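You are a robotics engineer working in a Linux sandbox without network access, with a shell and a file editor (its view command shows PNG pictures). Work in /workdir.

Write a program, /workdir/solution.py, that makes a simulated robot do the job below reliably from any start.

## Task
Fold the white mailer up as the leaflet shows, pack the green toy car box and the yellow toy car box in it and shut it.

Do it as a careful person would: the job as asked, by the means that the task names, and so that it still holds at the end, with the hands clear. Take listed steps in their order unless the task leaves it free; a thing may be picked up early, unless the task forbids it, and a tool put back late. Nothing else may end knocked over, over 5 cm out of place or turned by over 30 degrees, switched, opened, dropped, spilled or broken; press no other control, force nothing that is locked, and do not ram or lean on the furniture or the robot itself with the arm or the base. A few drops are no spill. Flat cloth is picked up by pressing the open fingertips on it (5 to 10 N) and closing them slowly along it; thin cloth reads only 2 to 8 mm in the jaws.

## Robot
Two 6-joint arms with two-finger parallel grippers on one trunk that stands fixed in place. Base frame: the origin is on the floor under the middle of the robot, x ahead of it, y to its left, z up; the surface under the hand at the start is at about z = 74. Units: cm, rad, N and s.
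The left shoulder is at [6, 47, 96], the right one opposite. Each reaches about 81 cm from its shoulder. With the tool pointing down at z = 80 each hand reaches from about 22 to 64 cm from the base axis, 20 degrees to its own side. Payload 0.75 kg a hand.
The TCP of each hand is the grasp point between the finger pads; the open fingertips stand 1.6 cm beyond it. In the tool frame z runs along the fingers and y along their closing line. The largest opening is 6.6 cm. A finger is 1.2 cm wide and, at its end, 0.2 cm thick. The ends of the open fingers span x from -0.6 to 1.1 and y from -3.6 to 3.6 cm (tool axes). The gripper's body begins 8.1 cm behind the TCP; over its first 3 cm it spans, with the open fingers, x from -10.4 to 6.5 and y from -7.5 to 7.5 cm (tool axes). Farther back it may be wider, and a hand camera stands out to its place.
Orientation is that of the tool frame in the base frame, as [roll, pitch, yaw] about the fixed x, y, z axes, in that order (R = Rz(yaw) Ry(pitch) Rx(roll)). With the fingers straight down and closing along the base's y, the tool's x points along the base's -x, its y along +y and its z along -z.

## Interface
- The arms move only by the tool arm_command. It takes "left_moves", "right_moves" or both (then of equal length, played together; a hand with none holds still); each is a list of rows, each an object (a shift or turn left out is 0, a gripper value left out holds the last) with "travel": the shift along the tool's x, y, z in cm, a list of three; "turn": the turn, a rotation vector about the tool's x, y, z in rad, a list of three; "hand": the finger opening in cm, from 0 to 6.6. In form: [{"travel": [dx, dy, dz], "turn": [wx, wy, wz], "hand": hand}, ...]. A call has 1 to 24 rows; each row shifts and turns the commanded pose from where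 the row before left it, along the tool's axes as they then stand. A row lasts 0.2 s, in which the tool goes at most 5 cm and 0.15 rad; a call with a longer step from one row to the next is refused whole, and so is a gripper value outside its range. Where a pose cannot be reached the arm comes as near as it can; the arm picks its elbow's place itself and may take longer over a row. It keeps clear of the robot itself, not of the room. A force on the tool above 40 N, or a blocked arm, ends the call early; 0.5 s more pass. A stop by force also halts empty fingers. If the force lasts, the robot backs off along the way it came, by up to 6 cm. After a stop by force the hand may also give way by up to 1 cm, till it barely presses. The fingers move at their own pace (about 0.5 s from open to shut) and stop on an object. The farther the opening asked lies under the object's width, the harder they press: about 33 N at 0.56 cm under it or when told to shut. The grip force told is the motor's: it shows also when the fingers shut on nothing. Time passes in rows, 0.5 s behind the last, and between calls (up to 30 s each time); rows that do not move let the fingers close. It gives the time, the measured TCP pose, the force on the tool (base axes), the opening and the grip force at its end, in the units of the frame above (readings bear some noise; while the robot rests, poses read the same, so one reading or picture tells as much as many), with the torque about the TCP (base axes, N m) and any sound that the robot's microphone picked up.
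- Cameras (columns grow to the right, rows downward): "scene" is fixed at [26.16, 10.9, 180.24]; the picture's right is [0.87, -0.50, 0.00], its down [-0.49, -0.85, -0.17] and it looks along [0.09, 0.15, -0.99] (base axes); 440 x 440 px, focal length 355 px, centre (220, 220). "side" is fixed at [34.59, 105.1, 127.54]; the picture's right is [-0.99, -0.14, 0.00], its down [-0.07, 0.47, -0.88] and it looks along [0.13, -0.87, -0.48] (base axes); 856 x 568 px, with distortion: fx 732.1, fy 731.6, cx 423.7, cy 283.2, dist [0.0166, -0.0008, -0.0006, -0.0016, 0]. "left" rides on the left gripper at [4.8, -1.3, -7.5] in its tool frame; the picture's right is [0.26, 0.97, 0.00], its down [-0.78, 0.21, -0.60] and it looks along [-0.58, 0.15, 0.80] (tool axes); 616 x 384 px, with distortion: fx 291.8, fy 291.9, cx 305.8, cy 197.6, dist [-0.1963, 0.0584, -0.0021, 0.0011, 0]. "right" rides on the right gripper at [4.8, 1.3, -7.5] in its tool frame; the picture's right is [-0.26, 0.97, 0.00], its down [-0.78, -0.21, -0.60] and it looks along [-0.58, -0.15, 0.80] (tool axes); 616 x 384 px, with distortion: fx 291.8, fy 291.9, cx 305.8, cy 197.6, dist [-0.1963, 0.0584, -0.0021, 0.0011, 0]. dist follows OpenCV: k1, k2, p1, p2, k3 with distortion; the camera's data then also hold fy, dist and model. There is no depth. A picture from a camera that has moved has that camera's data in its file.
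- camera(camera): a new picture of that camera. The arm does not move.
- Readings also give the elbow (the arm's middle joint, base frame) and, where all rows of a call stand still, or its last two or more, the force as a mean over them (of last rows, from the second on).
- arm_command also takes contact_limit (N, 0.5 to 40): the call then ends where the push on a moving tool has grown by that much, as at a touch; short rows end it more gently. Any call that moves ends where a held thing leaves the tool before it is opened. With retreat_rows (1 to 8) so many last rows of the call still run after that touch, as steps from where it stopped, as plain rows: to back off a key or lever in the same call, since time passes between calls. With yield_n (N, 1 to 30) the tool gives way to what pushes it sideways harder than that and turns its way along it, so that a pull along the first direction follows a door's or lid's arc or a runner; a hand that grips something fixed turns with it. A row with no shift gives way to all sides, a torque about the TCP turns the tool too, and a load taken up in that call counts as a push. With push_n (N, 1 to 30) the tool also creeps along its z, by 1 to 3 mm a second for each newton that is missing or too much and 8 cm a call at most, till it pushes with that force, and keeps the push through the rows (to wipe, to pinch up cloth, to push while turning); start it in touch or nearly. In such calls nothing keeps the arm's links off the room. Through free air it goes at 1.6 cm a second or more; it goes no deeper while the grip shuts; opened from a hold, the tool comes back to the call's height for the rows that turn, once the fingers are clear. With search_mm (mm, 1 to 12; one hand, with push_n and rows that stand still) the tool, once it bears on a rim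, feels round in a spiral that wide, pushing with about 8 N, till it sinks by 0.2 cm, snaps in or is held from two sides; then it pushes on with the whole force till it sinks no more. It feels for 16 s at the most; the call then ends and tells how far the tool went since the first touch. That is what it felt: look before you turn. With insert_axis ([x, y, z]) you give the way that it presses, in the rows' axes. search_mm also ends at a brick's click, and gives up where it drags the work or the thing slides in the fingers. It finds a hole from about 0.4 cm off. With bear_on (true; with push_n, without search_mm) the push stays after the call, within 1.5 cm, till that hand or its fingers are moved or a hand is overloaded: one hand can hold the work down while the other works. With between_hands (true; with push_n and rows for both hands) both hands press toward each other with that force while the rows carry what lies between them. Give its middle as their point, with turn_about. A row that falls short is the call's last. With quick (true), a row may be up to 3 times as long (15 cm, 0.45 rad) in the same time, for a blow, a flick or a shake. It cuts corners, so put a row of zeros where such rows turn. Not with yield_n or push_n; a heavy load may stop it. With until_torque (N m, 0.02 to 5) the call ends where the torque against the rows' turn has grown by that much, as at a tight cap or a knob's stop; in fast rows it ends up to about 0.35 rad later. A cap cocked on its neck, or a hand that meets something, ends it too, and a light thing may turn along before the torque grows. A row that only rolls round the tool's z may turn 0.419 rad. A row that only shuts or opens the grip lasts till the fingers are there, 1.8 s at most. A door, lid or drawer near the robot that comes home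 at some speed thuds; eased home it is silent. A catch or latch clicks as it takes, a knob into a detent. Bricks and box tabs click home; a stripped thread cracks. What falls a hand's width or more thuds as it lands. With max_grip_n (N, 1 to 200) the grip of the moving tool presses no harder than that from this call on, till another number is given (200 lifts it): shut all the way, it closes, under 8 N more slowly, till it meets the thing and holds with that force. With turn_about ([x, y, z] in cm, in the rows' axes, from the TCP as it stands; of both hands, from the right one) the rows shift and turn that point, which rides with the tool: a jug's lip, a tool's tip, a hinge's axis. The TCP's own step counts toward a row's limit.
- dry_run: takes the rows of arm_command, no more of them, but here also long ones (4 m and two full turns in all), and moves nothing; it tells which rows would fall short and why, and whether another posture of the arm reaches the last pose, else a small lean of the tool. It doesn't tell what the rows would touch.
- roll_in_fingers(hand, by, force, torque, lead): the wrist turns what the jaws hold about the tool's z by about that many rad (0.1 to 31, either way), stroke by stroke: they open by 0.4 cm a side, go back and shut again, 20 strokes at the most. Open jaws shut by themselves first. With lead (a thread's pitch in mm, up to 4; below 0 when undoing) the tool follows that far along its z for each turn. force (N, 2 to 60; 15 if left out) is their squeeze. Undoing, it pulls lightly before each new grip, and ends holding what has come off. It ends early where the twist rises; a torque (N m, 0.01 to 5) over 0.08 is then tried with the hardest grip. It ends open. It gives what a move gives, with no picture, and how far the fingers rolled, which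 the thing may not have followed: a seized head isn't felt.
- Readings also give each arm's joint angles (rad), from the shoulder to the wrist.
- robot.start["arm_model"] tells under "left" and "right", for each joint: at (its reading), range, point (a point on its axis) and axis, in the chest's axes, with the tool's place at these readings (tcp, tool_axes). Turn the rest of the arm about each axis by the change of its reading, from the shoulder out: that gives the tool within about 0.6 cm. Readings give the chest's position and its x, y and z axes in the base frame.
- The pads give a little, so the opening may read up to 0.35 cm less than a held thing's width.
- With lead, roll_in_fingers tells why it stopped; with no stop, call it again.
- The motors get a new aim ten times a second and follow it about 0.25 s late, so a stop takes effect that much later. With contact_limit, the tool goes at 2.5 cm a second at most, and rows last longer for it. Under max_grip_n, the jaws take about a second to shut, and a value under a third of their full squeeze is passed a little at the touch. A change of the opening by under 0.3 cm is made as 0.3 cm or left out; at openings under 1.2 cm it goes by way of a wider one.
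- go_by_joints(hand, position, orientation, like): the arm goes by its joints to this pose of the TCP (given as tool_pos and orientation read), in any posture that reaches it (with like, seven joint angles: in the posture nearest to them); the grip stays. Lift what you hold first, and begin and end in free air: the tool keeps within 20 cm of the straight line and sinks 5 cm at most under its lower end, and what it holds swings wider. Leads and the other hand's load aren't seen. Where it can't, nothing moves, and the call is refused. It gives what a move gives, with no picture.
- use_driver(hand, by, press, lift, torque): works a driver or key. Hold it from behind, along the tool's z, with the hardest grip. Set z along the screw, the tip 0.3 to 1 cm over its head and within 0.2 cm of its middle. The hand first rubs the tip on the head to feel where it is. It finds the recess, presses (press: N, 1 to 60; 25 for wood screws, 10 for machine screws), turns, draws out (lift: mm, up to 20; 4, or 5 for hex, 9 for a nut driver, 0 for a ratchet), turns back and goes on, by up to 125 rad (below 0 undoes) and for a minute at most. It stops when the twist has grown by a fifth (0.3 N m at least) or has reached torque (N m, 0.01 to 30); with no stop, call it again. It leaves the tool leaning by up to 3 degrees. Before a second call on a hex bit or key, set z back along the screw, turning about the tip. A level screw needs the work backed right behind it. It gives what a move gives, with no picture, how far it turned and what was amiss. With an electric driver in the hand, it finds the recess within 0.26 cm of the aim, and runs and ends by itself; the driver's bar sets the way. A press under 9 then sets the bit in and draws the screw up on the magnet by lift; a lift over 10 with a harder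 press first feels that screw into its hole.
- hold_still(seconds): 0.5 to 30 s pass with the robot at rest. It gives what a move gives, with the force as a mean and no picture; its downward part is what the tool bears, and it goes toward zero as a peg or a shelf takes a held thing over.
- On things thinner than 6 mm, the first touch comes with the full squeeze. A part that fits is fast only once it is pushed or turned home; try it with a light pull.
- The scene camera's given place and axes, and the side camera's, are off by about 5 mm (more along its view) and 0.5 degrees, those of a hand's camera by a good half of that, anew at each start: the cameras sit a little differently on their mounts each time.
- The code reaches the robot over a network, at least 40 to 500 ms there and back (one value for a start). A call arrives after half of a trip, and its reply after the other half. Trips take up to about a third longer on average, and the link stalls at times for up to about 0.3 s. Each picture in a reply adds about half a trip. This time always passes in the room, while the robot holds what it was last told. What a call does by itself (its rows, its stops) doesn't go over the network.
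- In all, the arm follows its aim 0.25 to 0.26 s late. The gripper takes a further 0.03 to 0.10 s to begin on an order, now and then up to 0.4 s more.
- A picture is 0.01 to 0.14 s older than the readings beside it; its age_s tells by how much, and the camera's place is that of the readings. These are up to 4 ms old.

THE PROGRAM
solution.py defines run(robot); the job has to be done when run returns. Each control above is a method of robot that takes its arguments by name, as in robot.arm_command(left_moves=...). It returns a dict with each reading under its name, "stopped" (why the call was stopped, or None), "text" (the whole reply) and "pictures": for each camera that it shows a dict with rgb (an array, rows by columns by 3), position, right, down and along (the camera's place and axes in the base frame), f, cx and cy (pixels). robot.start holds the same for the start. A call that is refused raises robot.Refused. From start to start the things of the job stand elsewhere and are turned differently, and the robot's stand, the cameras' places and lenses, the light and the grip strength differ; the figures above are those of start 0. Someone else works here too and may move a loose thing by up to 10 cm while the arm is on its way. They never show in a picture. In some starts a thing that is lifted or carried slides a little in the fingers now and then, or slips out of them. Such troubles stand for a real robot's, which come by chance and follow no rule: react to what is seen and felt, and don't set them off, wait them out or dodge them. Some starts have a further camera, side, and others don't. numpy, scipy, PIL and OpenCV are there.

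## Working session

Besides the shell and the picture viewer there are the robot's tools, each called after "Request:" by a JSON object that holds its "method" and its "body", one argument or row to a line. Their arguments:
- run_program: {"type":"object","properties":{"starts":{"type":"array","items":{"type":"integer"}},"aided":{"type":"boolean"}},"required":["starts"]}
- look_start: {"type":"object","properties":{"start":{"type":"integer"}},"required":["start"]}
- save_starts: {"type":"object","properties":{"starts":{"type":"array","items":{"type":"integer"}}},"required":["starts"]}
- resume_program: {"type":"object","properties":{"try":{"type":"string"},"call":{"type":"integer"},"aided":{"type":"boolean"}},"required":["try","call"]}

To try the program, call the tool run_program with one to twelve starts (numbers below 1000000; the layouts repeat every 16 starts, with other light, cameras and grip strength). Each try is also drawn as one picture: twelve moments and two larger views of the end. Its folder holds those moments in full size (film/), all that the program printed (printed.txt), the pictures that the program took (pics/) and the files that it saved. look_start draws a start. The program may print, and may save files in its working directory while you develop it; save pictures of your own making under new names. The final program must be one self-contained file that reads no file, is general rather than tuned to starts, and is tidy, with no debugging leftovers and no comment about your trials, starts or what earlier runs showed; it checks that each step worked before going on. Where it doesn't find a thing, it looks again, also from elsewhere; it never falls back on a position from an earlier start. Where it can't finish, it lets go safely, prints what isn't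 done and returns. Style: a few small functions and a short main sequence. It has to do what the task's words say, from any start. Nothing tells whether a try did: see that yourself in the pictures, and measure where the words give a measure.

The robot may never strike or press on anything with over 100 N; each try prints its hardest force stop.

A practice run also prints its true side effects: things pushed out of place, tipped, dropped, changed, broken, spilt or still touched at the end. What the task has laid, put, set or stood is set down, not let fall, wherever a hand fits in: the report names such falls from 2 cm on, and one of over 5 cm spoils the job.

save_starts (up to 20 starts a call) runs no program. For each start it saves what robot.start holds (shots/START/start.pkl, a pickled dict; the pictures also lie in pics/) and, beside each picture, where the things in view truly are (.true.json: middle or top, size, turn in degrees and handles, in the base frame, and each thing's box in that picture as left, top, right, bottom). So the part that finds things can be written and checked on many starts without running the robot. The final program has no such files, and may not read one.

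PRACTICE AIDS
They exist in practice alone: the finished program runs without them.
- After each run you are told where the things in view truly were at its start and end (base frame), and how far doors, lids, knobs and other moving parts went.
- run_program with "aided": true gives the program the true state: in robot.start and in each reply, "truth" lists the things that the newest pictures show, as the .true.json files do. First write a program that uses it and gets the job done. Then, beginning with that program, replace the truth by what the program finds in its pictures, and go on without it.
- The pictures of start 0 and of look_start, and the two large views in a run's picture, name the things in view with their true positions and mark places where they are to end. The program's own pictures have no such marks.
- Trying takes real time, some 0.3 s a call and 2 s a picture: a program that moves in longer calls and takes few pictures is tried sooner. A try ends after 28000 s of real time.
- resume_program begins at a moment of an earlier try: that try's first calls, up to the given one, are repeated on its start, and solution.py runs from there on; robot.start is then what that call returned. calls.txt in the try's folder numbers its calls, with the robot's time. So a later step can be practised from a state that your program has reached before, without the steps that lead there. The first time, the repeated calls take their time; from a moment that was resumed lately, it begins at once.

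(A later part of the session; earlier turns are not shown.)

```bash
cd /workdir; ls; wc -l src/*.py dev/*.py; cat src/a_core.py
```

```text
dev
pics
runs
shots
solution.py
src
src_ctx5a
src_ctx6a
src_ctx7a
src_ctx8a
start0
view
   395 src/a_core.py
    44 src/b_model.py
   258 src/c_sight.py
   176 src/d_mailer.py
   285 src/e_fold.py
   155 src/f_pack.py
    86 src/g_lid.py
   236 src/h_main.py
   115 dev/bot.py
    13 dev/cal.py
    28 dev/cal2.py
   110 dev/dv.py
    38 dev/flat.py
    21 dev/fric.py
    28 dev/geom0.py
    46 dev/kin.py
    46 dev/lib.py
   124 dev/mock.py
    19 dev/mont.py
    23 dev/outline.py
     6 dev/qs.py
    19 dev/reach.py
    16 dev/stiff.py
     9 dev/stiff2.py
    14 dev/summ.py
    14 dev/tr.py
  2324 total
"""Fold the white mailer, pack the two toy car boxes in it and shut it."""
import re
from collections import namedtuple
from contextlib import suppress
from functools import partial

import cv2
import numpy as np
from scipy.ndimage import gaussian_filter, map_coordinates
from scipy.optimize import least_squares
from scipy.spatial.transform import Rotation

TABLE = 74.0
X, Y, Z = np.eye(3)


class Failure(Exception):
    """A step that could not be done."""


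# ---------------------------------------------------------------- geometry

def unit(v):
    return np.asarray(v, float) / np.linalg.norm(v)


def turn(axis, degrees):
    return cv2.Rodrigues(np.asarray(axis, float) * np.radians(degrees))[0]


def rotvec(R):
    return Rotation.from_matrix(R).as_rotvec()


def spin(vector):
    return cv2.Rodrigues(np.asarray(vector, float))[0]


def aim(fingers, camera):
    """Tool axes with the fingers along one direction and the hand's camera toward another."""
    z = unit(fingers)
    y = unit(np.cross(z, camera))
    return np.column_stack([np.cross(y, z), y, z])


def camera_axes(picture):
    return Rotation.from_matrix(np.column_stack([picture[key] for key in ("right", "down", "along")])).as_matrix()


class Frame:
    """Axes on the table: u to the mailer's right, v to its back, w up; `side` -1 mirrors u."""

    def __init__(self, x, y, yaw, side=1):
        self.place, self.side = np.array([x, y, yaw], float), side
        self.origin = np.array([x, y, TABLE])
        self.axes = turn(Z, yaw) @ np.diag([side, 1.0, 1.0])

    def __call__(self, point):
        return self.origin + np.asarray(point, float) @ self.axes.T

    def local(self, point):
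        return (point - self.origin) @ self.axes

    def seen_by(self, arm):
        """The same axes with u pointing to that arm's side."""
        return Frame(*self.place, arm.side)

    def pose(self, point, fingers, camera, grip=0.0, finger=None, force=None):
        """Fingertips at a point; with `finger`, the one that lies that way is put there."""
        R = aim(self.axes @ fingers, self.axes @ camera)
        tip = self(point)
        if finger is not None:
            tip = tip - R[:, 1] * np.sign(R[:, 1] @ self.axes @ finger) * grip / 2
        return Pose(tip, R, grip, None if force is None else self.axes @ force)


def down(lean, toward=0.0):
    """Direction of fingers whose hand leans by `lean` degrees, to u (toward = 0) or to v (90)."""
    return -turn(Z, toward) @ turn(Y, lean) @ Z


# ---------------------------------------------------------------- arms

SHOULDER = np.array([6.0, -47.0, 96.0])
JOINT_AXES = [Z, Y, Y, Z, Y, Z]
LINKS = np.array([[0, 0, 0], [5.955, 0, 30], [0, 0, 30], [0, 0, 0], [0, 0, 0], [0, 0, 19.97]])
JOINT_LOW = np.array([-3.054, -1.815, 0.035, -3.054, -1.833, -3.054])
JOINT_HIGH = np.array([3.054, 1.222, 3.107, 3.054, 2.199, 3.054])
POSTURE = np.array([0.8, 0.5, 1.2, 0, 1.5, 0])          # the wrist's usual branch
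FLIPPED = POSTURE * [1, 1, 1, 1, -1, 1]
STIFFNESS = np.array([85, 300, 250, 30, 66, 20.0])      # N m / rad
SAG = np.radians([0, 2.35, 1.4, 3, 5, 0])               # per unit of gravity load
FRICTION = np.radians([0.22, 0, 0.3, 0.13, 0.15, 0.25])
LOAD_FRICTION = np.radians([0, 1.3, 1.0, 0, 0, 0])
TIP = 1.6                                               # fingertips beyond the TCP
OPEN = 6.6
FINGER = np.array([[x * k, y, z] for k in (1, -1) for x, y, z in [   # corners, from the tip of its pad
    (0.6, 0, 0), (0.6, 0.25, 0), (2.9, 0.4, -6.3), (2.9, 2.7, -6.3), (2, 0.6, -9.3), (2, 2.7, -9.3)]])
PALM = np.array([[x, y * k, z] for k in (1, -1) for x, y, z in [     # corners, from the fingertips
    (1.8, 7.5, -9.3), (-1.8, 7.5, -9.3), (1.8, 7.5, -12), (-1.8, 7.5, -12), (6.5, 2.5, -8.8), (6.5, 2.5, -11.2),
    (-10.4, 2.3, -11), (-10.4, 2.3, -15.5), (-6, 2.3, -11)]])
CUBE = np.array([[x, y, z] for x in (1, -1) for y in (1, -1) for z in (1, -1)])
PLATFORM = 16.9, 83.0                                   # face and top of the robot's own base

# Fingertips, tool axes, opening and the push wanted there; with a posture, the way there goes by the joints.
Pose = namedtuple("Pose", "tip R grip force posture", defaults=(None, None, None))


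def chain(q):
    """TCP pose of the right arm, with the place and axis of each joint."""
    p, R, places, axes = SHOULDER, np.eye(3), [], []
    for angle, axis, link in zip(q, JOINT_AXES, LINKS):
        places.append(p)
        axes.append(R @ axis)
        R = R @ spin(axis * angle)
        p = p + R @ link
    return p, R, np.array(places), np.array(axes)


def solve_chain(p, R, near):
    """Joint angles of the right arm for a TCP pose, in the posture nearest to `near`."""
    wrist = p - R @ LINKS[5] - SHOULDER
    upper, fore, kink = np.linalg.norm(LINKS[1]), LINKS[2, 2], np.arctan2(LINKS[1, 0], LINKS[1, 2])
    bend = np.arccos(np.clip((wrist @ wrist - upper ** 2 - fore ** 2) / (2 * upper * fore), -1, 1))
    waist = np.arctan2(wrist[1], wrist[0])
    lift = np.arctan2(np.hypot(*wrist[:2]), wrist[2]) - np.arctan2(fore * np.sin(bend), upper + fore * np.cos(bend))
    W = (spin(Z * waist) @ spin(Y * (lift + bend))).T @ R
    roll, pitch, twist = np.arctan2(W[1, 2], W[0, 2]), np.arccos(np.clip(W[2, 2], -1, 1)), np.arctan2(W[2, 1], -W[2, 0])
    options = [np.array([waist, lift - kink, bend + kink, roll + k * np.pi, pitch * (1 - 2 * k), twist + k * np.pi])
               for k in (0, 1)]
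    options = [near + (q - near + np.pi) % (2 * np.pi) - np.pi for q in options]
    return min(options, key=lambda q: np.abs(q - near) @ [0, 0, 0, 1, 3, 0.3])


class Arm:
    """One arm: where its fingertips truly are, and what to command to bring them somewhere.

    The left arm is the mirror image of the right one. `offset` holds the errors of the joint
    readings; sag, friction and the wanted push are fed forward through the joints' stiffness.
    """

    def __init__(self, name, reply):
        self.name = name
        self.side = 1 if name == "right" else -1
        self.mirror = np.diag([1.0, self.side, 1.0])
        self.home = np.array([36, 5 - 22 * self.side, TABLE + 14])
        self.offset = np.zeros(6)
        self.mount = np.zeros(6)
        self.bias = np.zeros(6)
        self.slip = np.zeros(6)
        self.push = np.zeros(3)
        self.read(reply)
        self.resync()
        (p, R), picture = self.read_pose, reply["pictures"][name]
        self.lens_axes, self.lens_place = R.T @ camera_axes(picture), R.T @ (picture["position"] - p)

    def forward(self, q):
        p, R = chain(q)[:2]
        return self.mirror @ p, self.mirror @ R @ self.mirror

    def inverse(self, p, R, near):
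        return solve_chain(self.mirror @ p, self.mirror @ R @ self.mirror, near)

    def read(self, reply):
        get = lambda key: np.array(reply[f"{self.name}_{key}"], float)
        self.read_pose = get("tool_pos"), Rotation.from_euler("xyz", get("orientation")).as_matrix()
        self.q = np.delete(get("joint angles"), 2)
        exact = self.inverse(*self.read_pose, self.q)
        if np.abs(exact - self.q).max() < 0.01:
            self.q = exact
        self.force, self.moment = get("contact_force"), get("moment")
        self.width, self.squeeze = float(get("width")), float(get("gripper_force"))

    def true_pose(self, q):
        p, R = self.forward(q + self.offset)
        return Pose(p + TIP * R[:, 2], R)

    @property
    def now(self):
        return self.true_pose(self.q)

    @property
    def goal(self):
        return self.true_pose(self.aimed)

    def lens(self, q):
        """Axes and place of the hand's camera."""
        p, R = self.forward(q + self.offset)
        return R @ spin(self.mount[:3]) @ self.lens_axes, p + R @ (self.lens_place + self.mount[3:])

    def hulls(self):
        """Corners of the arm's parts: both fingers, then the rest."""
        (tip, R), joints = self.now[:2], chain(self.q + self.offset)[2] @ self.mirror
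        fingers = [tip + (FINGER + self.width / 2 * Y) * [1, k, 1] @ R.T for k in (1, -1)]
        line = [*joints[1:4], tip - 12 * R[:, 2]]
        return fingers + [tip + PALM @ R.T] + [np.r_[a + 3.3 * CUBE, b + 3.3 * CUBE] for a, b in zip(line, line[1:])]

    @property
    def posture(self):
        """The branch that the wrist is in now."""
        return self.aimed * [1, 1, 1, 0.9, 1, 0]

    def joints_for(self, pose, near):
        return self.inverse(pose.tip - TIP * pose.R[:, 2], pose.R, near + self.offset) - self.offset

    def lead(self, q, slip, push):
        """How far the command has to run ahead of the joints."""
        p, R, places, axes = chain(q)
        lever = lambda point: np.cross(axes, point - places)
        joint = np.arange(6)
        load = -(0.5 * (joint < 2) * lever(places[2])[:, 2] + (joint < 3) * lever(places[3])[:, 2]
                 + np.cross(axes, R @ [-1, 0, 9])[:, 2]) / 100
        torque = lever(p + TIP * R[:, 2]) @ (self.mirror @ push) / 100
        return -SAG * load + slip * (FRICTION + LOAD_FRICTION * np.abs(load)) + torque / STIFFNESS

    def resync(self):
        """Estimate the commanded pose from the readings, as needed after a stopped call."""
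        p, R, places, axes = chain(self.q)
        torque = np.cross(axes, p - places) @ (self.mirror @ self.force) / 100
        torque += axes @ (self.side * self.mirror @ self.moment)
        self.aimed, self.slip, self.bias, self.push = self.q, np.zeros(6), np.zeros(6), np.zeros(3)
        self.command = self.q + self.lead(self.q, self.slip, self.push) - torque / STIFFNESS

    def learn(self):
        """In free air, take up what is left between aim and reading."""
        rest = self.command - self.q - self.lead(self.q, self.slip, self.push)
        if np.abs(rest).max() > 0.03:
            self.resync()
        else:
            self.bias, self.aimed = rest, self.q

    def rows_needed(self, last, goal, speed):
        (q, _, push), start = last, self.true_pose(last[0])
        rows = [np.linalg.norm(goal.tip - start.tip) / (0.2 * speed), np.linalg.norm(rotvec(start.R.T @ goal.R)) / 0.1,
                np.linalg.norm(push - (0 if goal.force is None else goal.force)) / max(5, speed - 10)]
        if goal.posture is not None:
            rows.append(np.abs(self.joints_for(goal, goal.posture) - q) @ [14, 14, 12, 7.5, 7.5, 7.5])
        return max(1, int(np.ceil(max(rows) - 1e-6)))

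    def leg(self, last, goal, count):
        """Joint angles, opening and push for `count` rows from the last ones to a pose."""
        (q0, _, push0), start = last, self.true_pose(last[0])
        push1 = np.zeros(3) if goal.force is None else np.asarray(goal.force, float)
        q, swing, track = q0, rotvec(start.R.T @ goal.R), []
        for t in np.arange(1, count + 1) / count:
            if goal.posture is None:
                q = self.joints_for(Pose(start.tip + t * (goal.tip - start.tip), start.R @ spin(t * swing)), q)
            else:
                q = q0 + t * (self.joints_for(goal, goal.posture) - q0)
            if 2.98 < abs(q[5]) < 3.2:
                q[5] = np.sign(q[5]) * 2.98
            if not within_reach(q):
                raise Failure(f"the {self.name} arm cannot reach {goal.tip.round()}")
            track.append((q, goal.grip, push0 + t * (push1 - push0)))
        return track

    def row(self, q, grip, push):
        """The next row of arm_command, which brings the joints to q."""
        self.slip = np.clip(self.slip + (q - self.aimed) / 0.0015, -1, 1)
        p0, R0 = self.forward(self.command)
        self.aimed, self.push = q, push
        p1, R1 = self.forward(q + self.bias + self.lead(q, self.slip, push))
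        shift, swing = p1 - p0, rotvec(R0.T @ R1)
        share = 1 / max(1, np.linalg.norm(shift) / 4.9, np.linalg.norm(swing) / 0.147)
        self.command = self.inverse(p0 + share * shift, R0 @ spin(share * swing), q)
        row = {"travel": (share * R0.T @ shift).tolist(), "turn": (share * swing).tolist()}
        return row if grip is None else dict(row, hand=float(grip))


def within_reach(q, margin=0.05):
    return bool((q > JOINT_LOW + margin).all() and (q < JOINT_HIGH - margin).all() and q[2] > 0.4)


def clear_of_platform(pose):
    corners = pose.tip + np.r_[PALM, FINGER + 3.3 * Y, -FINGER * [1, 1, -1] - 3.3 * Y] @ pose.R.T
    return bool(((corners[:, 0] > PLATFORM[0] + 2) | (corners[:, 2] > PLATFORM[1] + 3.5)).all())


class Rig:
    """Both arms of the robot, moved by way points of their true fingertips."""

    def __init__(self, robot):
        self.robot = robot
        self.left, self.right = Arm("left", robot.start), Arm("right", robot.start)
        self.arms = self.left, self.right
        scene = robot.start["pictures"]["scene"]
        self.scene_pose = camera_axes(scene), np.array(scene["position"], float)
        self.reply, self.clicks = robot.start, 0

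    def move(self, ways, speed=15.0, go_on=lambda: True):
        """Move each arm of `ways` through its poses, the arms keeping step.

        Card that slides off a finger reads as a lost grip and stops the call, so a way is resumed a few times.
        """
        ways, patience = {arm: [way] if isinstance(way, Pose) else list(way) for arm, way in ways.items()}, 4
        while True:
            tracks, legs = self.plan(ways, speed)
            row = self.play(tracks)
            if row is None:
                return
            short = "out of reach" in self.reply["text"]
            if short and all(np.linalg.norm(arm.now.tip - way[-1].tip) < 0.8 for arm, way in ways.items()):
                return
            patience -= 1 if "left the tool" in self.reply["text"] else 2
            if patience < 0 or not go_on():
                raise Failure(f"a move was cut short ({self.reply['stopped'] or 'out of reach'})")
            ways = {arm: way[min(legs[row] + short, len(way) - 1):] for arm, way in ways.items()}

    def plan(self, ways, speed):
        """Joint angles, opening and push of each arm for each row, and the way point that each row heads for."""
        tracks, legs = {arm: [(arm.aimed, None, arm.push)] for arm in ways}, []
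        for k in range(max(map(len, ways.values()))):
            goals = {arm: way[min(k, len(way) - 1)] for arm, way in ways.items()}
            count = max(arm.rows_needed(tracks[arm][-1], goal, speed) for arm, goal in goals.items())
            legs += [k] * count
            for arm, goal in goals.items():
                tracks[arm] += arm.leg(tracks[arm][-1], goal, count)
        return {arm: track[1:] for arm, track in tracks.items()}, legs

    def play(self, tracks):
        """Send the tracks; gives the row at which they were stopped, or None."""
        for start in range(0, len(next(iter(tracks.values()))), 24):
            moves = {f"{arm.name}_moves": [arm.row(*step) for step in track[start:start + 24]]
                     for arm, track in tracks.items()}
            if not self.send(tracks, **moves):
                row = re.search(r"in row (\d+)|: row (\d+)", self.reply["text"])
                return start + (max(int(row[1] or row[2]) - 1, 0) if row else 0)
        return None

    def send(self, arms, **arguments):
        """One call of arm_command; False if it ended early."""
        try:
            reply = self.robot.arm_command(**arguments)
        except self.robot.Refused as refusal:
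            for arm in arms:
                arm.resync()
            raise Failure(f"a move was refused ({refusal})") from refusal
        for arm in self.arms:
            arm.read(reply)
        self.reply, self.clicks = reply, self.clicks + str(reply.get("heard")).count("click")
        whole = not reply["stopped"] and "out of reach" not in reply["text"]
        for arm in () if whole else arms:
            arm.resync()
        return whole

    def swing(self, poses, posture=POSTURE):
        """Go by the joints to poses in free air."""
        self.move({arm: pose._replace(posture=posture) for arm, pose in poses.items()})

    def travel(self, poses, clear=12.0, exact=True, posture=POSTURE, before_descent=None):
        """Rise to `clear` above the table, go over to the poses and come down; wide turns are made at the side."""
        high = lambda pose: Pose(np.r_[pose.tip[:2], max(pose.tip[2], TABLE + clear)], pose.R, pose.grip)
        low = {arm: high(arm.goal) for arm in poses if arm.goal.tip[2] < TABLE + clear - 0.3}
        if low:
            self.move(low)
        turning = [arm for arm, pose in poses.items() if np.abs(arm.joints_for(pose, posture) - arm.aimed).max() > 0.8]
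        if turning:
            self.move({arm: Pose(arm.home, arm.goal.R, posture=arm.posture) for arm in turning})
            self.swing({arm: Pose(arm.home, poses[arm].R, poses[arm].grip) for arm in turning}, posture)
        self.swing({arm: high(pose) for arm, pose in poses.items()}, posture)
        for arm in poses:
            arm.learn()
        if before_descent:
            before_descent()
        if exact:
            self.move(poses)
            self.settle(poses, 0.25)

    def settle(self, poses, tolerance=0.12):
        """Move to poses in free air and correct until the fingertips are there."""
        for _ in range(3):
            poses = {arm: pose for arm, pose in poses.items() if np.linalg.norm(arm.now.tip - pose.tip) > tolerance}
            if not poses:
                break
            for arm in poses:
                arm.learn()
            self.move(poses)

    def insist(self, arm, pose):
        """Against a load, aim beyond a pose by what the fingertips fell short."""
        extra = np.zeros(3)
        for _ in range(2):
            extra = np.clip(extra + pose.tip - arm.now.tip, -1.5, 1.5)
            if self.play(self.plan({arm: [pose._replace(tip=pose.tip + extra)]}, 3)[0]) is not None:
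                break

    def grip(self, arm, width, squeeze=200):
        self.send([arm], **{f"{arm.name}_moves": [{"hand": float(width)}]}, max_grip_n=squeeze)

    def look(self, arm=None):
        """A new view from a hand's camera, or from the scene camera."""
        name = arm.name if arm else "scene"
        picture = self.robot.camera(camera=name)["pictures"][name]
        hulls = [hull for other in self.arms for hull in other.hulls()[:2 if other is arm else None]]
        return View(picture, *(arm.lens(arm.q) if arm else self.scene_pose), hulls)
```

```bash
cd /workdir; cat src/b_model.py src/c_sight.py
```

```text
# ---------------------------------------------------------------- the mailer

CARD = 0.28
Panel = namedtuple("Panel", "parent hinge out outline")


def cut_pattern():
    """Each panel of the flat blank: what it hangs on, where, which way it lies, and its outline."""
    both = lambda half: half + [(-u, v) for u, v in half[::-1]]
    along = lambda half: half + [(u, -v) for u, v in half[::-1]]
    ear = [(8.49, 5.6), (12.92, 5.6), (13.4, 6.05), (13.4, 9.62), (10.9, 11.04), (8.49, 11.2)]
    panels = {
        "base": Panel(None, 0, X, both([(8.83, -5.4), (8.83, 5.4)])),
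        "front wall": Panel("base", 5.4, -Y, both([(0.55, -10.5), (1.08, -11.41), (8.49, -11.41), (8.49, -5.4)])),
        "back wall": Panel("base", 5.4, Y, both([(8.49, 5.4), (8.49, 11.5)])),
        "lid": Panel("back wall", 11.5, Y, both([(7.7, 11.5), (7.7, 21.9)])),
        "tuck": Panel("lid", 21.9, Y, both([(7.24, 21.9), (7.24, 25.4), (6.94, 26.32), (6.24, 27.09), (5.25, 27.43)])),
    }
    for hand, side in (("right", 1), ("left", -1)):
        for name, parent, hinge, outline in [
            ("front ear", "front wall", 8.49, [(u, -v) for u, v in ear]),
            ("back ear", "back wall", 8.49, ear),
            ("wing", "lid", 7.7, [(7.7, 11.7), (9.0, 11.95), (10.3, 12.8), (11.6, 14.2), (12.86, 16.15), (12.86, 19.42), (7.7, 21.22)]),
            ("outer wall", "base", 8.83, along([(8.83, 5.49), (14.95, 5.49)])),
            ("wall top", f"{hand} outer wall", 14.95, along([(14.95, 5.09), (15.61, 5.06)])),
            ("inner wall", f"{hand} wall top", 15.61, along([(15.61, 5.06), (21.31, 4.78), (21.31, 3.7), (21.6, 3.6), (21.6, 1.9), (21.31, 1.8)])),
        ]:
            panels[f"{hand} {name}"] = Panel(parent, hinge, side * X, [(side * u, v) for u, v in outline])
    return panels


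PANELS = cut_pattern()


def place_panels(folds):
    """Rotation and shift of each panel in the mailer's axes, for fold angles in degrees."""
    placed = {"base": (np.eye(3), np.zeros(3))}
    for name, panel in list(PANELS.items())[1:]:
        R, shift = placed[panel.parent]
        pivot, fold = panel.hinge * panel.out + CARD / 2 * Z, turn(np.cross(panel.out, Z), folds.get(name, 0.0))
        placed[name] = R @ fold, shift + R @ (pivot - fold @ pivot)
    return placed


# ---------------------------------------------------------------- seeing

NAMES = list(PANELS)
FREE_TABLE = (17.5, 65.0), (-45.0, 66.0)
CELL = 0.05


def pattern_cells(points):
    return np.clip((np.asarray(points)[..., :2] + 30) / CELL, 0, 1199)


def pattern_map():
    """The number of the panel at each place of the flat blank."""
    cells = np.full((1200, 1200), -1, np.int16)
    for index, panel in enumerate(PANELS.values()):
        cv2.fillPoly(cells, [pattern_cells(panel.outline).astype(np.int32)], index)
    return cells


def pattern_edges(step=0.45):
    """Points along each panel's outline: the panel's number, the point and the outward direction."""
    rows = []
    for index, panel in enumerate(PANELS.values()):
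        outline = np.array(panel.outline)
        sense = np.sign(cv2.contourArea(outline.astype(np.float32), True))
        for a, b in zip(outline, np.roll(outline, -1, axis=0)):
            count, (du, dv) = max(1, round(np.linalg.norm(b - a) / step)), sense * unit(b - a)
            rows += [[index, *(a + (b - a) * (k + 0.5) / count), CARD / 2, dv, -du, 0] for k in range(count)]
    rows = np.array(rows)
    return rows[:, 0].astype(int), rows[:, 1:4], rows[:, 4:]


PATTERN = pattern_map()
EDGE_PANEL, EDGE_POINT, EDGE_OUT = pattern_edges()


class Shape:
    """The mailer's panels in the room."""

    def __init__(self, frame, folds):
        placed = place_panels(folds).values()
        self.R = np.array([frame.axes @ R for R, _ in placed])
        self.shift = frame([shift for _, shift in placed])

    def world(self, panel, points):
        return np.einsum("...ij,...j->...i", self.R[panel], points) + self.shift[panel]

    def outlines(self):
        return [self.world(k, np.array([[u, v, CARD / 2] for u, v in PANELS[name].outline])) for k, name in enumerate(NAMES)]

    def cast(self, eye, points):
        """The first panel on the ray from the eye through each point (-1: none), and how far beyond the point."""
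        start = np.einsum("kji,kj->ki", self.R, eye - self.shift)
        rays = np.einsum("kji,nj->nki", self.R, points - eye)
        share = (np.where(start[:, 2] > CARD / 2, CARD, 0) - start[:, 2]) / (rays[..., 2] + 1e-9)
        cells = pattern_cells(start + share[..., None] * rays).astype(int)
        share[(PATTERN[cells[..., 1], cells[..., 0]] != np.arange(len(NAMES))) | (share < 0)] = 99
        return np.where(share.min(1) < 99, share.argmin(1), -1), (share.min(1) - 1) * np.linalg.norm(points - eye, axis=1)


class View:
    """A picture with the camera's axes (columns of R) and place; parts of the robot are masked out."""

    def __init__(self, picture, R, eye, hulls=()):
        self.R, self.eye = R, eye
        self.focal = np.array([picture["f"], picture.get("fy", picture["f"])])
        self.centre, self.dist = np.array([picture["cx"], picture["cy"]]), picture.get("dist", np.zeros(5))
        self.rgb = gaussian_filter(np.asarray(picture["rgb"], np.float32), (0.7, 0.7, 0)) + 4
        self.pale = np.minimum(self.rgb[..., 2] / self.rgb[..., 0], 1.1)          # wood is warm, card is not
        self.light = np.log(self.rgb.mean(2))
        self.hidden = np.zeros(self.pale.shape, np.uint8)
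        for hull in hulls:
            self.hide(hull)

    def hide(self, corners):
        between = np.linspace(corners[:, None], corners[None], 12).reshape(-1, 3)
        between = between[self.ahead(between, 0.3)]
        if len(between) > 2:
            outline = cv2.convexHull(np.clip(self.project(between), -3000, 3000).astype(np.int32))
            cv2.fillPoly(self.hidden, [outline], 1)
            cv2.polylines(self.hidden, [outline], True, 1, 12)

    def ahead(self, points, cosine=0.45):
        return (points - self.eye) @ self.R[:, 2] > cosine * np.linalg.norm(points - self.eye, axis=-1)

    def nudged(self, nudge):
        return spin(nudge[:3]) @ self.R, self.eye + nudge[3:]

    def project(self, points, nudge=None):
        R, eye = (self.R, self.eye) if nudge is None else self.nudged(nudge)
        local = (points - eye) @ R
        x, y = np.moveaxis(local[..., :2] / np.maximum(local[..., 2:], 1e-3), -1, 0)
        (k1, k2, p1, p2, k3), r2 = self.dist, x * x + y * y
        gain = 1 + r2 * (k1 + r2 * (k2 + r2 * k3))
        bent = [x * gain + 2 * p1 * x * y + p2 * (r2 + 2 * x * x), y * gain + p1 * (r2 + 2 * y * y) + 2 * p2 * x * y]
        return np.stack(bent, -1) * self.focal + self.centre

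    def sample(self, layer, pixels, outside=np.nan):
        return map_coordinates(layer, [pixels[..., 1], pixels[..., 0]], np.float32, order=1, cval=outside)

    def on_plane(self, points, height=TABLE):
        """Where the rays through the points meet a level plane."""
        drop = np.maximum(self.eye[2] - points[..., 2:], 1e-3)
        return self.eye + (points - self.eye) * (self.eye[2] - height) / drop

    def edges(self, shape, panels=None):
        """The mailer's edges that this view shows: panel, point on it, normal in the picture, whether wood is behind."""
        keep = np.isin(EDGE_PANEL, panels) if panels is not None else slice(None)
        panel, flat, out = EDGE_PANEL[keep], EDGE_POINT[keep], EDGE_OUT[keep]
        sight = self.eye - shape.world(panel, flat)
        sight /= np.linalg.norm(sight, axis=1, keepdims=True)
        facing = (sight * shape.R[panel, :, 2]).sum(1)
        flat = flat + np.sign(facing)[:, None] * CARD / 2 * Z
        at, inside = shape.world(panel, flat), shape.world(panel, flat - 0.2 * out)
        across = np.cross(shape.world(panel, flat + np.cross(out, Z)) - at, sight)
        across *= np.sign(((at - inside) * across).sum(1, keepdims=True)) / np.linalg.norm(across, axis=1, keepdims=True)
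        pixel = self.project(at)
        tangent = self.project(shape.world(panel, flat + 0.02 * np.cross(out, Z))) - pixel
        normal = tangent[:, ::-1] * [1, -1] / (np.linalg.norm(tangent, axis=1, keepdims=True) + 1e-9)
        normal *= np.sign(((self.project(at + 0.02 * across) - pixel) * normal).sum(1, keepdims=True))
        beside, gap = shape.cast(self.eye, at + 0.55 * across)
        flush = (beside >= 0) & (np.abs((shape.R[beside, :, 2] * shape.R[panel, :, 2]).sum(1)) > 0.9) & (gap < 2.5)
        table = self.on_plane(at + across)
        wood = (beside < 0) & np.all([(table[:, k] > low) & (table[:, k] < high) for k, (low, high) in enumerate(FREE_TABLE)], 0)
        seen = (shape.cast(self.eye, inside)[1] > -0.15) & ~flush & self.ahead(at) & (self.sample(self.hidden, pixel, 1) == 0)
        return panel[seen], flat[seen], pixel[seen], normal[seen], wood[seen]

    def contrast(self, pixel, normal, wood, offsets):
        """How much like an edge of card it looks at these offsets along the normals, from 0 to about 1."""
        line = pixel[:, None] + offsets[:, None] * normal[:, None]
        step = lambda layer: self.sample(layer, line - normal[:, None]) - self.sample(layer, line + normal[:, None])
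        strength = np.where(wood[:, None], step(self.pale) / 0.16, np.abs(step(self.light)) / 0.22)
        return np.nan_to_num(strength) * (self.sample(self.hidden, line, 1) == 0)

    def match(self, shape, reach):
        """Edges of the mailer with the pixel where each is found, within `reach` pixels."""
        panel, flat, pixel, normal, wood = self.edges(shape)
        offsets = np.arange(-reach - 0.5, reach + 0.6, 0.5)
        strength = self.contrast(pixel, normal, wood, offsets)
        peaks = (strength[:, 1:-1] >= strength[:, :-2]) & (strength[:, 1:-1] > strength[:, 2:])
        best = (np.minimum(strength[:, 1:-1], 1) * peaks * (1 - 0.4 * np.abs(offsets[1:-1]) / reach)).argmax(1)
        a, b, c = (strength[np.arange(len(best)), best + k] for k in range(3))
        offset = offsets[best + 1] + 0.25 * np.clip((a - c) / np.minimum(a - 2 * b + c, -1e-6), -1, 1)
        found = (b > 0.35) & peaks.any(1)
        weight = np.where(wood, 1.0, 0.5)
        return [array[found] for array in (panel, flat, pixel + offset[:, None] * normal, normal, weight)]

    def score(self, shape, panels=None, slack=1.5):
        """Evidence for the mailer's edges: about +0.5 for each that is there, -0.5 for each that is not."""
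        _, _, pixel, normal, wood = self.edges(shape, panels)
        strength = np.clip(self.contrast(pixel, normal, wood, np.linspace(-slack, slack, 5)).max(1), 0, 1)
        return np.where(wood, strength - 0.45, 0.7 * (strength - 0.4))


def fit(views, slacks, place, folds, flaps, reaches, place_slack=5.0):
    """Adjust the mailer's place, the angles of `flaps` and the cameras' poses until the edges agree with the views.

    Slacks tell how far each may be off (cameras: degrees, cm); gives the place and the folds.
    """
    slack = np.r_[[place_slack] * 3, [10.0] * len(flaps), np.ravel([[np.radians(a)] * 3 + [b] * 3 for a, b in slacks])]

    def unpack(z):
        x = np.zeros(len(slack))
        x[slack > 0] = z * slack[slack > 0]
        bent = {name: folds.get(name, 0.0) + change for name, change in zip(flaps, x[3:])}
        return place + x[:3], {**folds, **bent}, x[3 + len(flaps):].reshape(-1, 6)

    def errors(z, matches, scale):
        moved, bent, nudges = unpack(z)
        shape = Shape(Frame(*moved), bent)
        rows = [weight * np.arctan(((view.project(shape.world(panel, flat), nudge) - pixel) * normal).sum(1) / scale)
                for view, nudge, (panel, flat, pixel, normal, weight) in zip(views, nudges, matches)]
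        return np.r_[np.concatenate(rows), z]

    z, poses = np.zeros((slack > 0).sum()), [(view.R, view.eye) for view in views]
    for reach in reaches:
        moved, bent, nudges = unpack(z)
        matches = []
        for view, nudge, pose in zip(views, nudges, poses):
            view.R, view.eye = view.nudged(nudge)
            matches.append(view.match(Shape(Frame(*moved), bent), reach))
            view.R, view.eye = pose
        z = least_squares(errors, z, args=(matches, max(1.0, reach / 2.5)), max_nfev=8).x
    place, folds, nudges = unpack(z)
    for view, nudge in zip(views, nudges):
        view.R, view.eye = view.nudged(nudge)
    return place, folds


def table_map(view, layers, cell, height=TABLE):
    """Layers of the view as they lie over the free table, rows along x; what is not seen is nan."""
    x, y = (np.arange(low, high, cell) for low, high in FREE_TABLE)
    points = np.stack([*np.meshgrid(x, y, indexing="ij"), np.full((len(x), len(y)), height)], -1)
    pixels = view.project(points)
    seen = view.ahead(points) & (view.sample(view.hidden, pixels, 1) == 0)
    return np.array([np.where(seen, view.sample(layer, pixels), np.nan) for layer in layers])


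def search(view, place, folds, yaws, cell=0.4):
    """The place on the table where the mailer's silhouette best covers what is pale."""
    pale = table_map(view, [view.pale], cell)[0]
    wood = np.nanmedian(pale)
    card = np.nan_to_num(np.clip((pale - wood) / 0.13 - 1.2, -1, 1))
    half, found = round(34 / cell), []
    card = np.pad(card, half).astype(np.float32)
    for yaw in yaws:
        mask = np.zeros((2 * half + 1,) * 2, np.uint8)
        for outline in Shape(Frame(*place[:2], yaw), folds).outlines():
            cells = (view.on_plane(outline)[:, :2] - place[:2]) / cell + half
            cv2.fillPoly(mask, [np.round(cells[:, ::-1]).astype(np.int32)], 1)
        template = 2.0 * mask - cv2.dilate(mask, np.ones((9, 9), np.uint8))
        _, best, _, (column, row) = cv2.minMaxLoc(cv2.matchTemplate(card, template.astype(np.float32), cv2.TM_CCORR))
        found.append((best, FREE_TABLE[0][0] + row * cell, FREE_TABLE[1][0] + column * cell, yaw))
    return np.array(max(found)[1:])


CAR, COLOURS = np.array([8.5, 4.0, 1.8]), ("green", "yellow")


def paint_map(view, colour, cell, height):
    """Where that car box's paint shows, judged against the wood's own hue, and where nothing is seen."""
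    red, green, blue = np.moveaxis(np.log(view.rgb + 12), 2, 0)
    hues = green - red, green - blue
    table = table_map(view, hues, 0.5)
    warm = table[1] - table[0] > 0.2
    wood = np.median(table[:, warm], axis=1) if warm.sum() > 400 else np.array([-0.17, 0.27])
    greener, yellower = table_map(view, hues, cell, height) - wood[:, None, None]
    if colour == "green":
        return (greener > 0.33) & (yellower > -0.3), np.isnan(greener)
    return (yellower > 0.22) & (greener > -0.04) & (greener < 0.25), np.isnan(greener)


def find_car(view, colour, floor=0.0, cell=0.12):
    """Place (x, y, yaw of its length) of a toy car box that lies `floor` above the table, or None."""
    height, square = TABLE + floor + CAR[2], lambda size: np.ones((size, size), np.uint8)
    paint, unseen = (mask.astype(np.uint8) for mask in paint_map(view, colour, cell, height))
    paint, unseen = cv2.morphologyEx(paint, cv2.MORPH_OPEN, square(2)), cv2.dilate(unseen, square(5), borderValue=1)
    _, blobs, stats, _ = cv2.connectedComponentsWithStats(cv2.dilate(paint, square(15)))
    ways, found = np.array([turn(Z, a)[:2, 0] for a in range(0, 360, 10)]), []
    for blob in np.flatnonzero(stats[1:, cv2.CC_STAT_AREA] * cell ** 2 > 15) + 1:
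        cells = np.argwhere((blobs == blob) & (paint > 0))
        points = cells * cell + np.array(FREE_TABLE)[:, 0]
        reach, middle = (points @ ways.T).max(0), points.mean(0)
        free = unseen[tuple(cells[(points @ ways.T).argmax(0)].T)] == 0

        def errors(place):
            corners = view.on_plane(Frame(*place)(CUBE * CAR / 2 + (floor + CAR[2] / 2) * Z), height)
            beyond = (corners[:, :2] @ ways.T).max(0) - reach
            return np.where(free, beyond, np.minimum(beyond, 0))

        if free.mean() > 0.45:
            best = min((least_squares(errors, [*middle, yaw], x_scale=[1, 1, 10], loss="soft_l1", f_scale=0.15)
                        for yaw in (0, 60, 120)), key=lambda result: result.cost)
            pixel = np.linalg.norm([*middle, height] - view.eye) / view.focal[0]
            found.append((np.abs(best.fun[free]).mean() / (0.3 + 2.8 * pixel), list(best.x)))
    return np.array(min(found)[1]) if found and min(found)[0] < 1 else None
```

```bash
cd /workdir; cat src/d_mailer.py
```

```text
WORK = np.array([37.2, 5.0, -90.0])                     # where both arms reach all of the mailer
STANDING = WORK + [1.3, 0, 0], [1.8, 1.5, 4]            # the same with its walls up, and how far it may be off
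SHUTTING = np.array([37.2, 2.0, -90.0])                 # nearer to the right arm, which shuts the lid
LOOSE = [name for name in NAMES[1:] if "top" not in name and "inner" not in name]


class Mailer:
    """Where the mailer lies, how far each of its flaps is folded and what is in it, as last seen."""

    def __init__(self, rig):
        self.rig, self.place, self.folds, self.contents = rig, WORK, {}, set()

    @property
    def frame(self):
        return Frame(*self.place)

    @property
    def shape(self):
        return Shape(self.frame, self.folds)

    def locate(self):
        """Search the whole table for the flat blank, with the hands out of the way."""
        for u in (31, 36, 26):
            stand_clear(self.rig, u)
            view = self.rig.look()
            place = search(view, self.place, self.folds, np.arange(-270, 90, 4))
            self.place, _ = fit([view], [(0.1, 0.7)], place, self.folds, [], (6, 3, 2))
            score = view.score(self.shape)
            if len(score) > 150 and score.mean() > 0.2:
                self.rig.scene_pose = view.R, view.eye
                return
        raise Failure("the mailer was not found")

    def track(self, view):
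        """The place that best explains a scene view: the last one, adjusted, or one found by a search."""
        found = self.place
        for _ in range(2):
            found = search(view, found, self.folds, found[2] + np.arange(-36, 37, 4))
        near, far = (fit([view], [(0, 0)], start, self.folds, [], (7, 4, 2))[0] for start in (self.place, found))
        return far if self.evidence([view], far, self.folds) > self.evidence([view], near, self.folds) + 12 else near

    @staticmethod
    def evidence(views, place, folds):
        return sum(view.score(Shape(Frame(*place), folds)).sum() for view in views)

    def confirm(self):
        """Make sure, before a hand comes down, that the mailer still lies where it was."""
        view = self.rig.look()
        place = self.track(view)
        better = self.evidence([view], place, self.folds) > self.evidence([view], self.place, self.folds) + 12
        if better and (np.abs(place - self.place) > [1, 1, 4]).any():
            raise Failure("the mailer has moved")

    def inspect(self, expected=None, *scans):
        """Look at the mailer from above and, with the hands' cameras, from both sides."""
        rig = self.rig
        rig.travel({arm: Frame(*WORK, arm.side).pose([23, 0.5, 12], down(20), X, OPEN) for arm in rig.arms}, clear=9, exact=False)
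        self.measure([rig.look(arm) for arm in (None, *rig.arms)], expected or {}, scans)

    def measure(self, views, expected, scans):
        """Fit the place and the folds to views, the scene's first; each scan lists folds to be tried."""
        before = self.folds
        self.folds = max({**before, **expected}, before, key=lambda folds: self.evidence(views, self.place, folds))
        self.place = self.track(views[0])
        self.folds = {**before, **expected}
        for scan in scans:
            self.folds = max(({**self.folds, **folds} for folds in scan), key=lambda folds: self.evidence(views, self.place, folds))
        slacks = [(0, 0)] + [(0.4, 0.15)] * (len(views) - 1)
        self.place, self.folds = fit(views, slacks, self.place, self.folds, [name for name in LOOSE if name in self.folds], (4, 3, 2))

    def angle(self, name):
        return self.folds.get(name, 0.0)

    def lies_at(self, place, slack):
        return bool((np.abs(self.place - place) < slack).all())


def stand_clear(rig, u=31, cameras=(Y, -Y)):
    """Both hands go to the sides, high up, with the least turn of the wrist."""
    def aside(arm):
        poses = [Frame(*WORK, arm.side).pose([u, 6, 24], down(18, -90), camera, OPEN) for camera in cameras]
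        return min(poses, key=lambda pose: np.abs(arm.joints_for(pose, POSTURE) - arm.aimed).max())

    rig.swing({arm: aside(arm) for arm in rig.arms})


# ---------------------------------------------------------------- calibration

SURVEY = [  # fingertips, fingers and camera of the poses from which a hand sees the flat blank
    ([11, -3, 13], down(8), -Y),
    ([13, 3, 13], down(20), X),
    ([20, 0, 13], down(68, -10), Z),
    ([10, 6, 14], down(42), -X),
    ([10, 7, 12], down(18, -40), Y),
    ([12, 8, 9], down(50, -8), Y),
    ([11, -3, 7], down(48, 5), -Y),
    ([13, -6, 10], down(22, -95), X - 0.5 * Y),
]


def sight_blank(view, place):
    """Find the pose of a hand's camera from the flat blank; False if the blank is not made out."""
    shape = Shape(Frame(*place), {})
    _, _, pixel, normal, wood = view.edges(shape)
    shifts = np.mgrid[-56:57:4, -56:57:4].reshape(2, -1).T
    pale = np.where(view.hidden > 0, np.nan, view.pale)
    probe = lambda k: view.sample(pale, shifts[:, None] + (pixel + k * normal)[wood])
    right, below = shifts[sum(np.nansum(np.clip(probe(-k) - probe(k), -0.2, 0.2), 1) for k in (4, 9, 15)).argmax()]
    view.R = view.R @ spin(np.array([below, -right, 0]) / view.focal[0] / 1.1)
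    fit([view], [(8, 4)], place, {}, [], (18, 12, 8, 5, 3, 2), place_slack=0)
    score = view.score(shape)
    return (score > 0).sum() > 70 and score.mean() > 0.12


def adjust(rig, sightings):
    """Fit the errors of the joint readings, of the cameras' mounts and of the scene camera to the sightings."""
    pivot = np.array([37, 10, TABLE])
    slack = np.r_[np.tile(np.r_[np.radians([3.0] * 6 + [0.35] * 3), [0.3] * 3], 2), np.radians(0.6), 1.2, 1.2, 0.05]

    def errors(z):
        x, rows = z * slack, []
        for arm, own in zip(rig.arms, x[:24].reshape(2, 12)):
            arm.offset, arm.mount = own[:6], own[6:]
        twist = spin(x[24] * Z)
        for arm, q, seen_axes, seen_place in sightings:
            (axes, place), tip = arm.lens(q), arm.true_pose(q).tip
            swing = twist @ seen_axes @ axes.T
            rows += [(pivot + twist @ (seen_place - pivot) + x[25:] + swing @ (tip - place) - tip) / 0.1, rotvec(swing) / 0.005]
        return np.r_[np.arcsinh(np.ravel(rows) / 2) * 2, z]

    z = least_squares(errors, np.zeros(len(slack))).x
    errors(z)
    x = z * slack
    moved = lambda R, p: (spin(x[24] * Z) @ R, pivot + spin(x[24] * Z) @ (p - pivot) + x[25:])
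    rig.scene_pose = moved(*rig.scene_pose)
    sightings[:] = [(arm, q, *moved(R, p)) for arm, q, R, p in sightings]


def calibrate(rig, mailer, poses, sightings):
    """Look at the blank with both hands from these poses; sightings count only if it has stayed in place."""
    for _ in range(3):
        place, new = mailer.place, []
        frame = Frame(WORK[0], np.clip(place[1], 5, 10), WORK[2])
        for pose in poses:
            rig.swing({arm: frame.seen_by(arm).pose(*pose, OPEN) for arm in rig.arms})
            views = {arm: rig.look(arm) for arm in rig.arms}
            new += [(arm, arm.q, view.R, view.eye) for arm, view in views.items() if sight_blank(view, place)]
        mailer.locate()
        if np.abs(mailer.place - place).max() < 0.4 and all(sum(row[0] is arm for row in new) > 1 for arm in rig.arms):
            sightings += new
            adjust(rig, sightings)
            return mailer.locate()
    raise Failure("the hands' cameras did not make out the mailer")


# ---------------------------------------------------------------- bringing the blank to the middle

def drag_blank(mailer, goal, push=18.0):
    """Slide the mailer toward a place with shut fingers pressed on it: one hand fetches it, two turn it."""
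    rig, place = mailer.rig, mailer.place
    if mailer.angle("back wall") < 20 and (abs(place[1] - goal[1]) > 6 or place[0] > 39):
        spots, goal = {rig.left if place[1] > goal[1] - 4 else rig.right: 0}, [36, goal[1], place[2]]
    else:
        spots = dict.fromkeys(rig.arms, 12.5)
    ways = {}
    for arm, u in spots.items():
        work = Frame(*WORK, arm.side)
        tips = np.array([Frame(*stage, arm.side)([u, 0, CARD]) for stage in np.linspace(place, goal, 8)])
        R = aim(work.axes @ down(25), -work.axes[:, 1])
        ways[arm] = [Pose(tip, R, 0.0, push * (0.38 * unit(step) - Z)) for tip, step in zip(tips, np.gradient(tips, axis=0))]
    rig.travel({arm: Pose(way[0].tip + 1.5 * Z, way[0].R, 0.0) for arm, way in ways.items()}, clear=8)
    rig.move({arm: way[0]._replace(force=-push * Z) for arm, way in ways.items()}, speed=2)
    rig.move(ways, speed=6)
    rig.move({arm: [Pose(arm.now.tip + rise * Z, arm.now.R) for rise in (0, 6)] for arm in ways})
```

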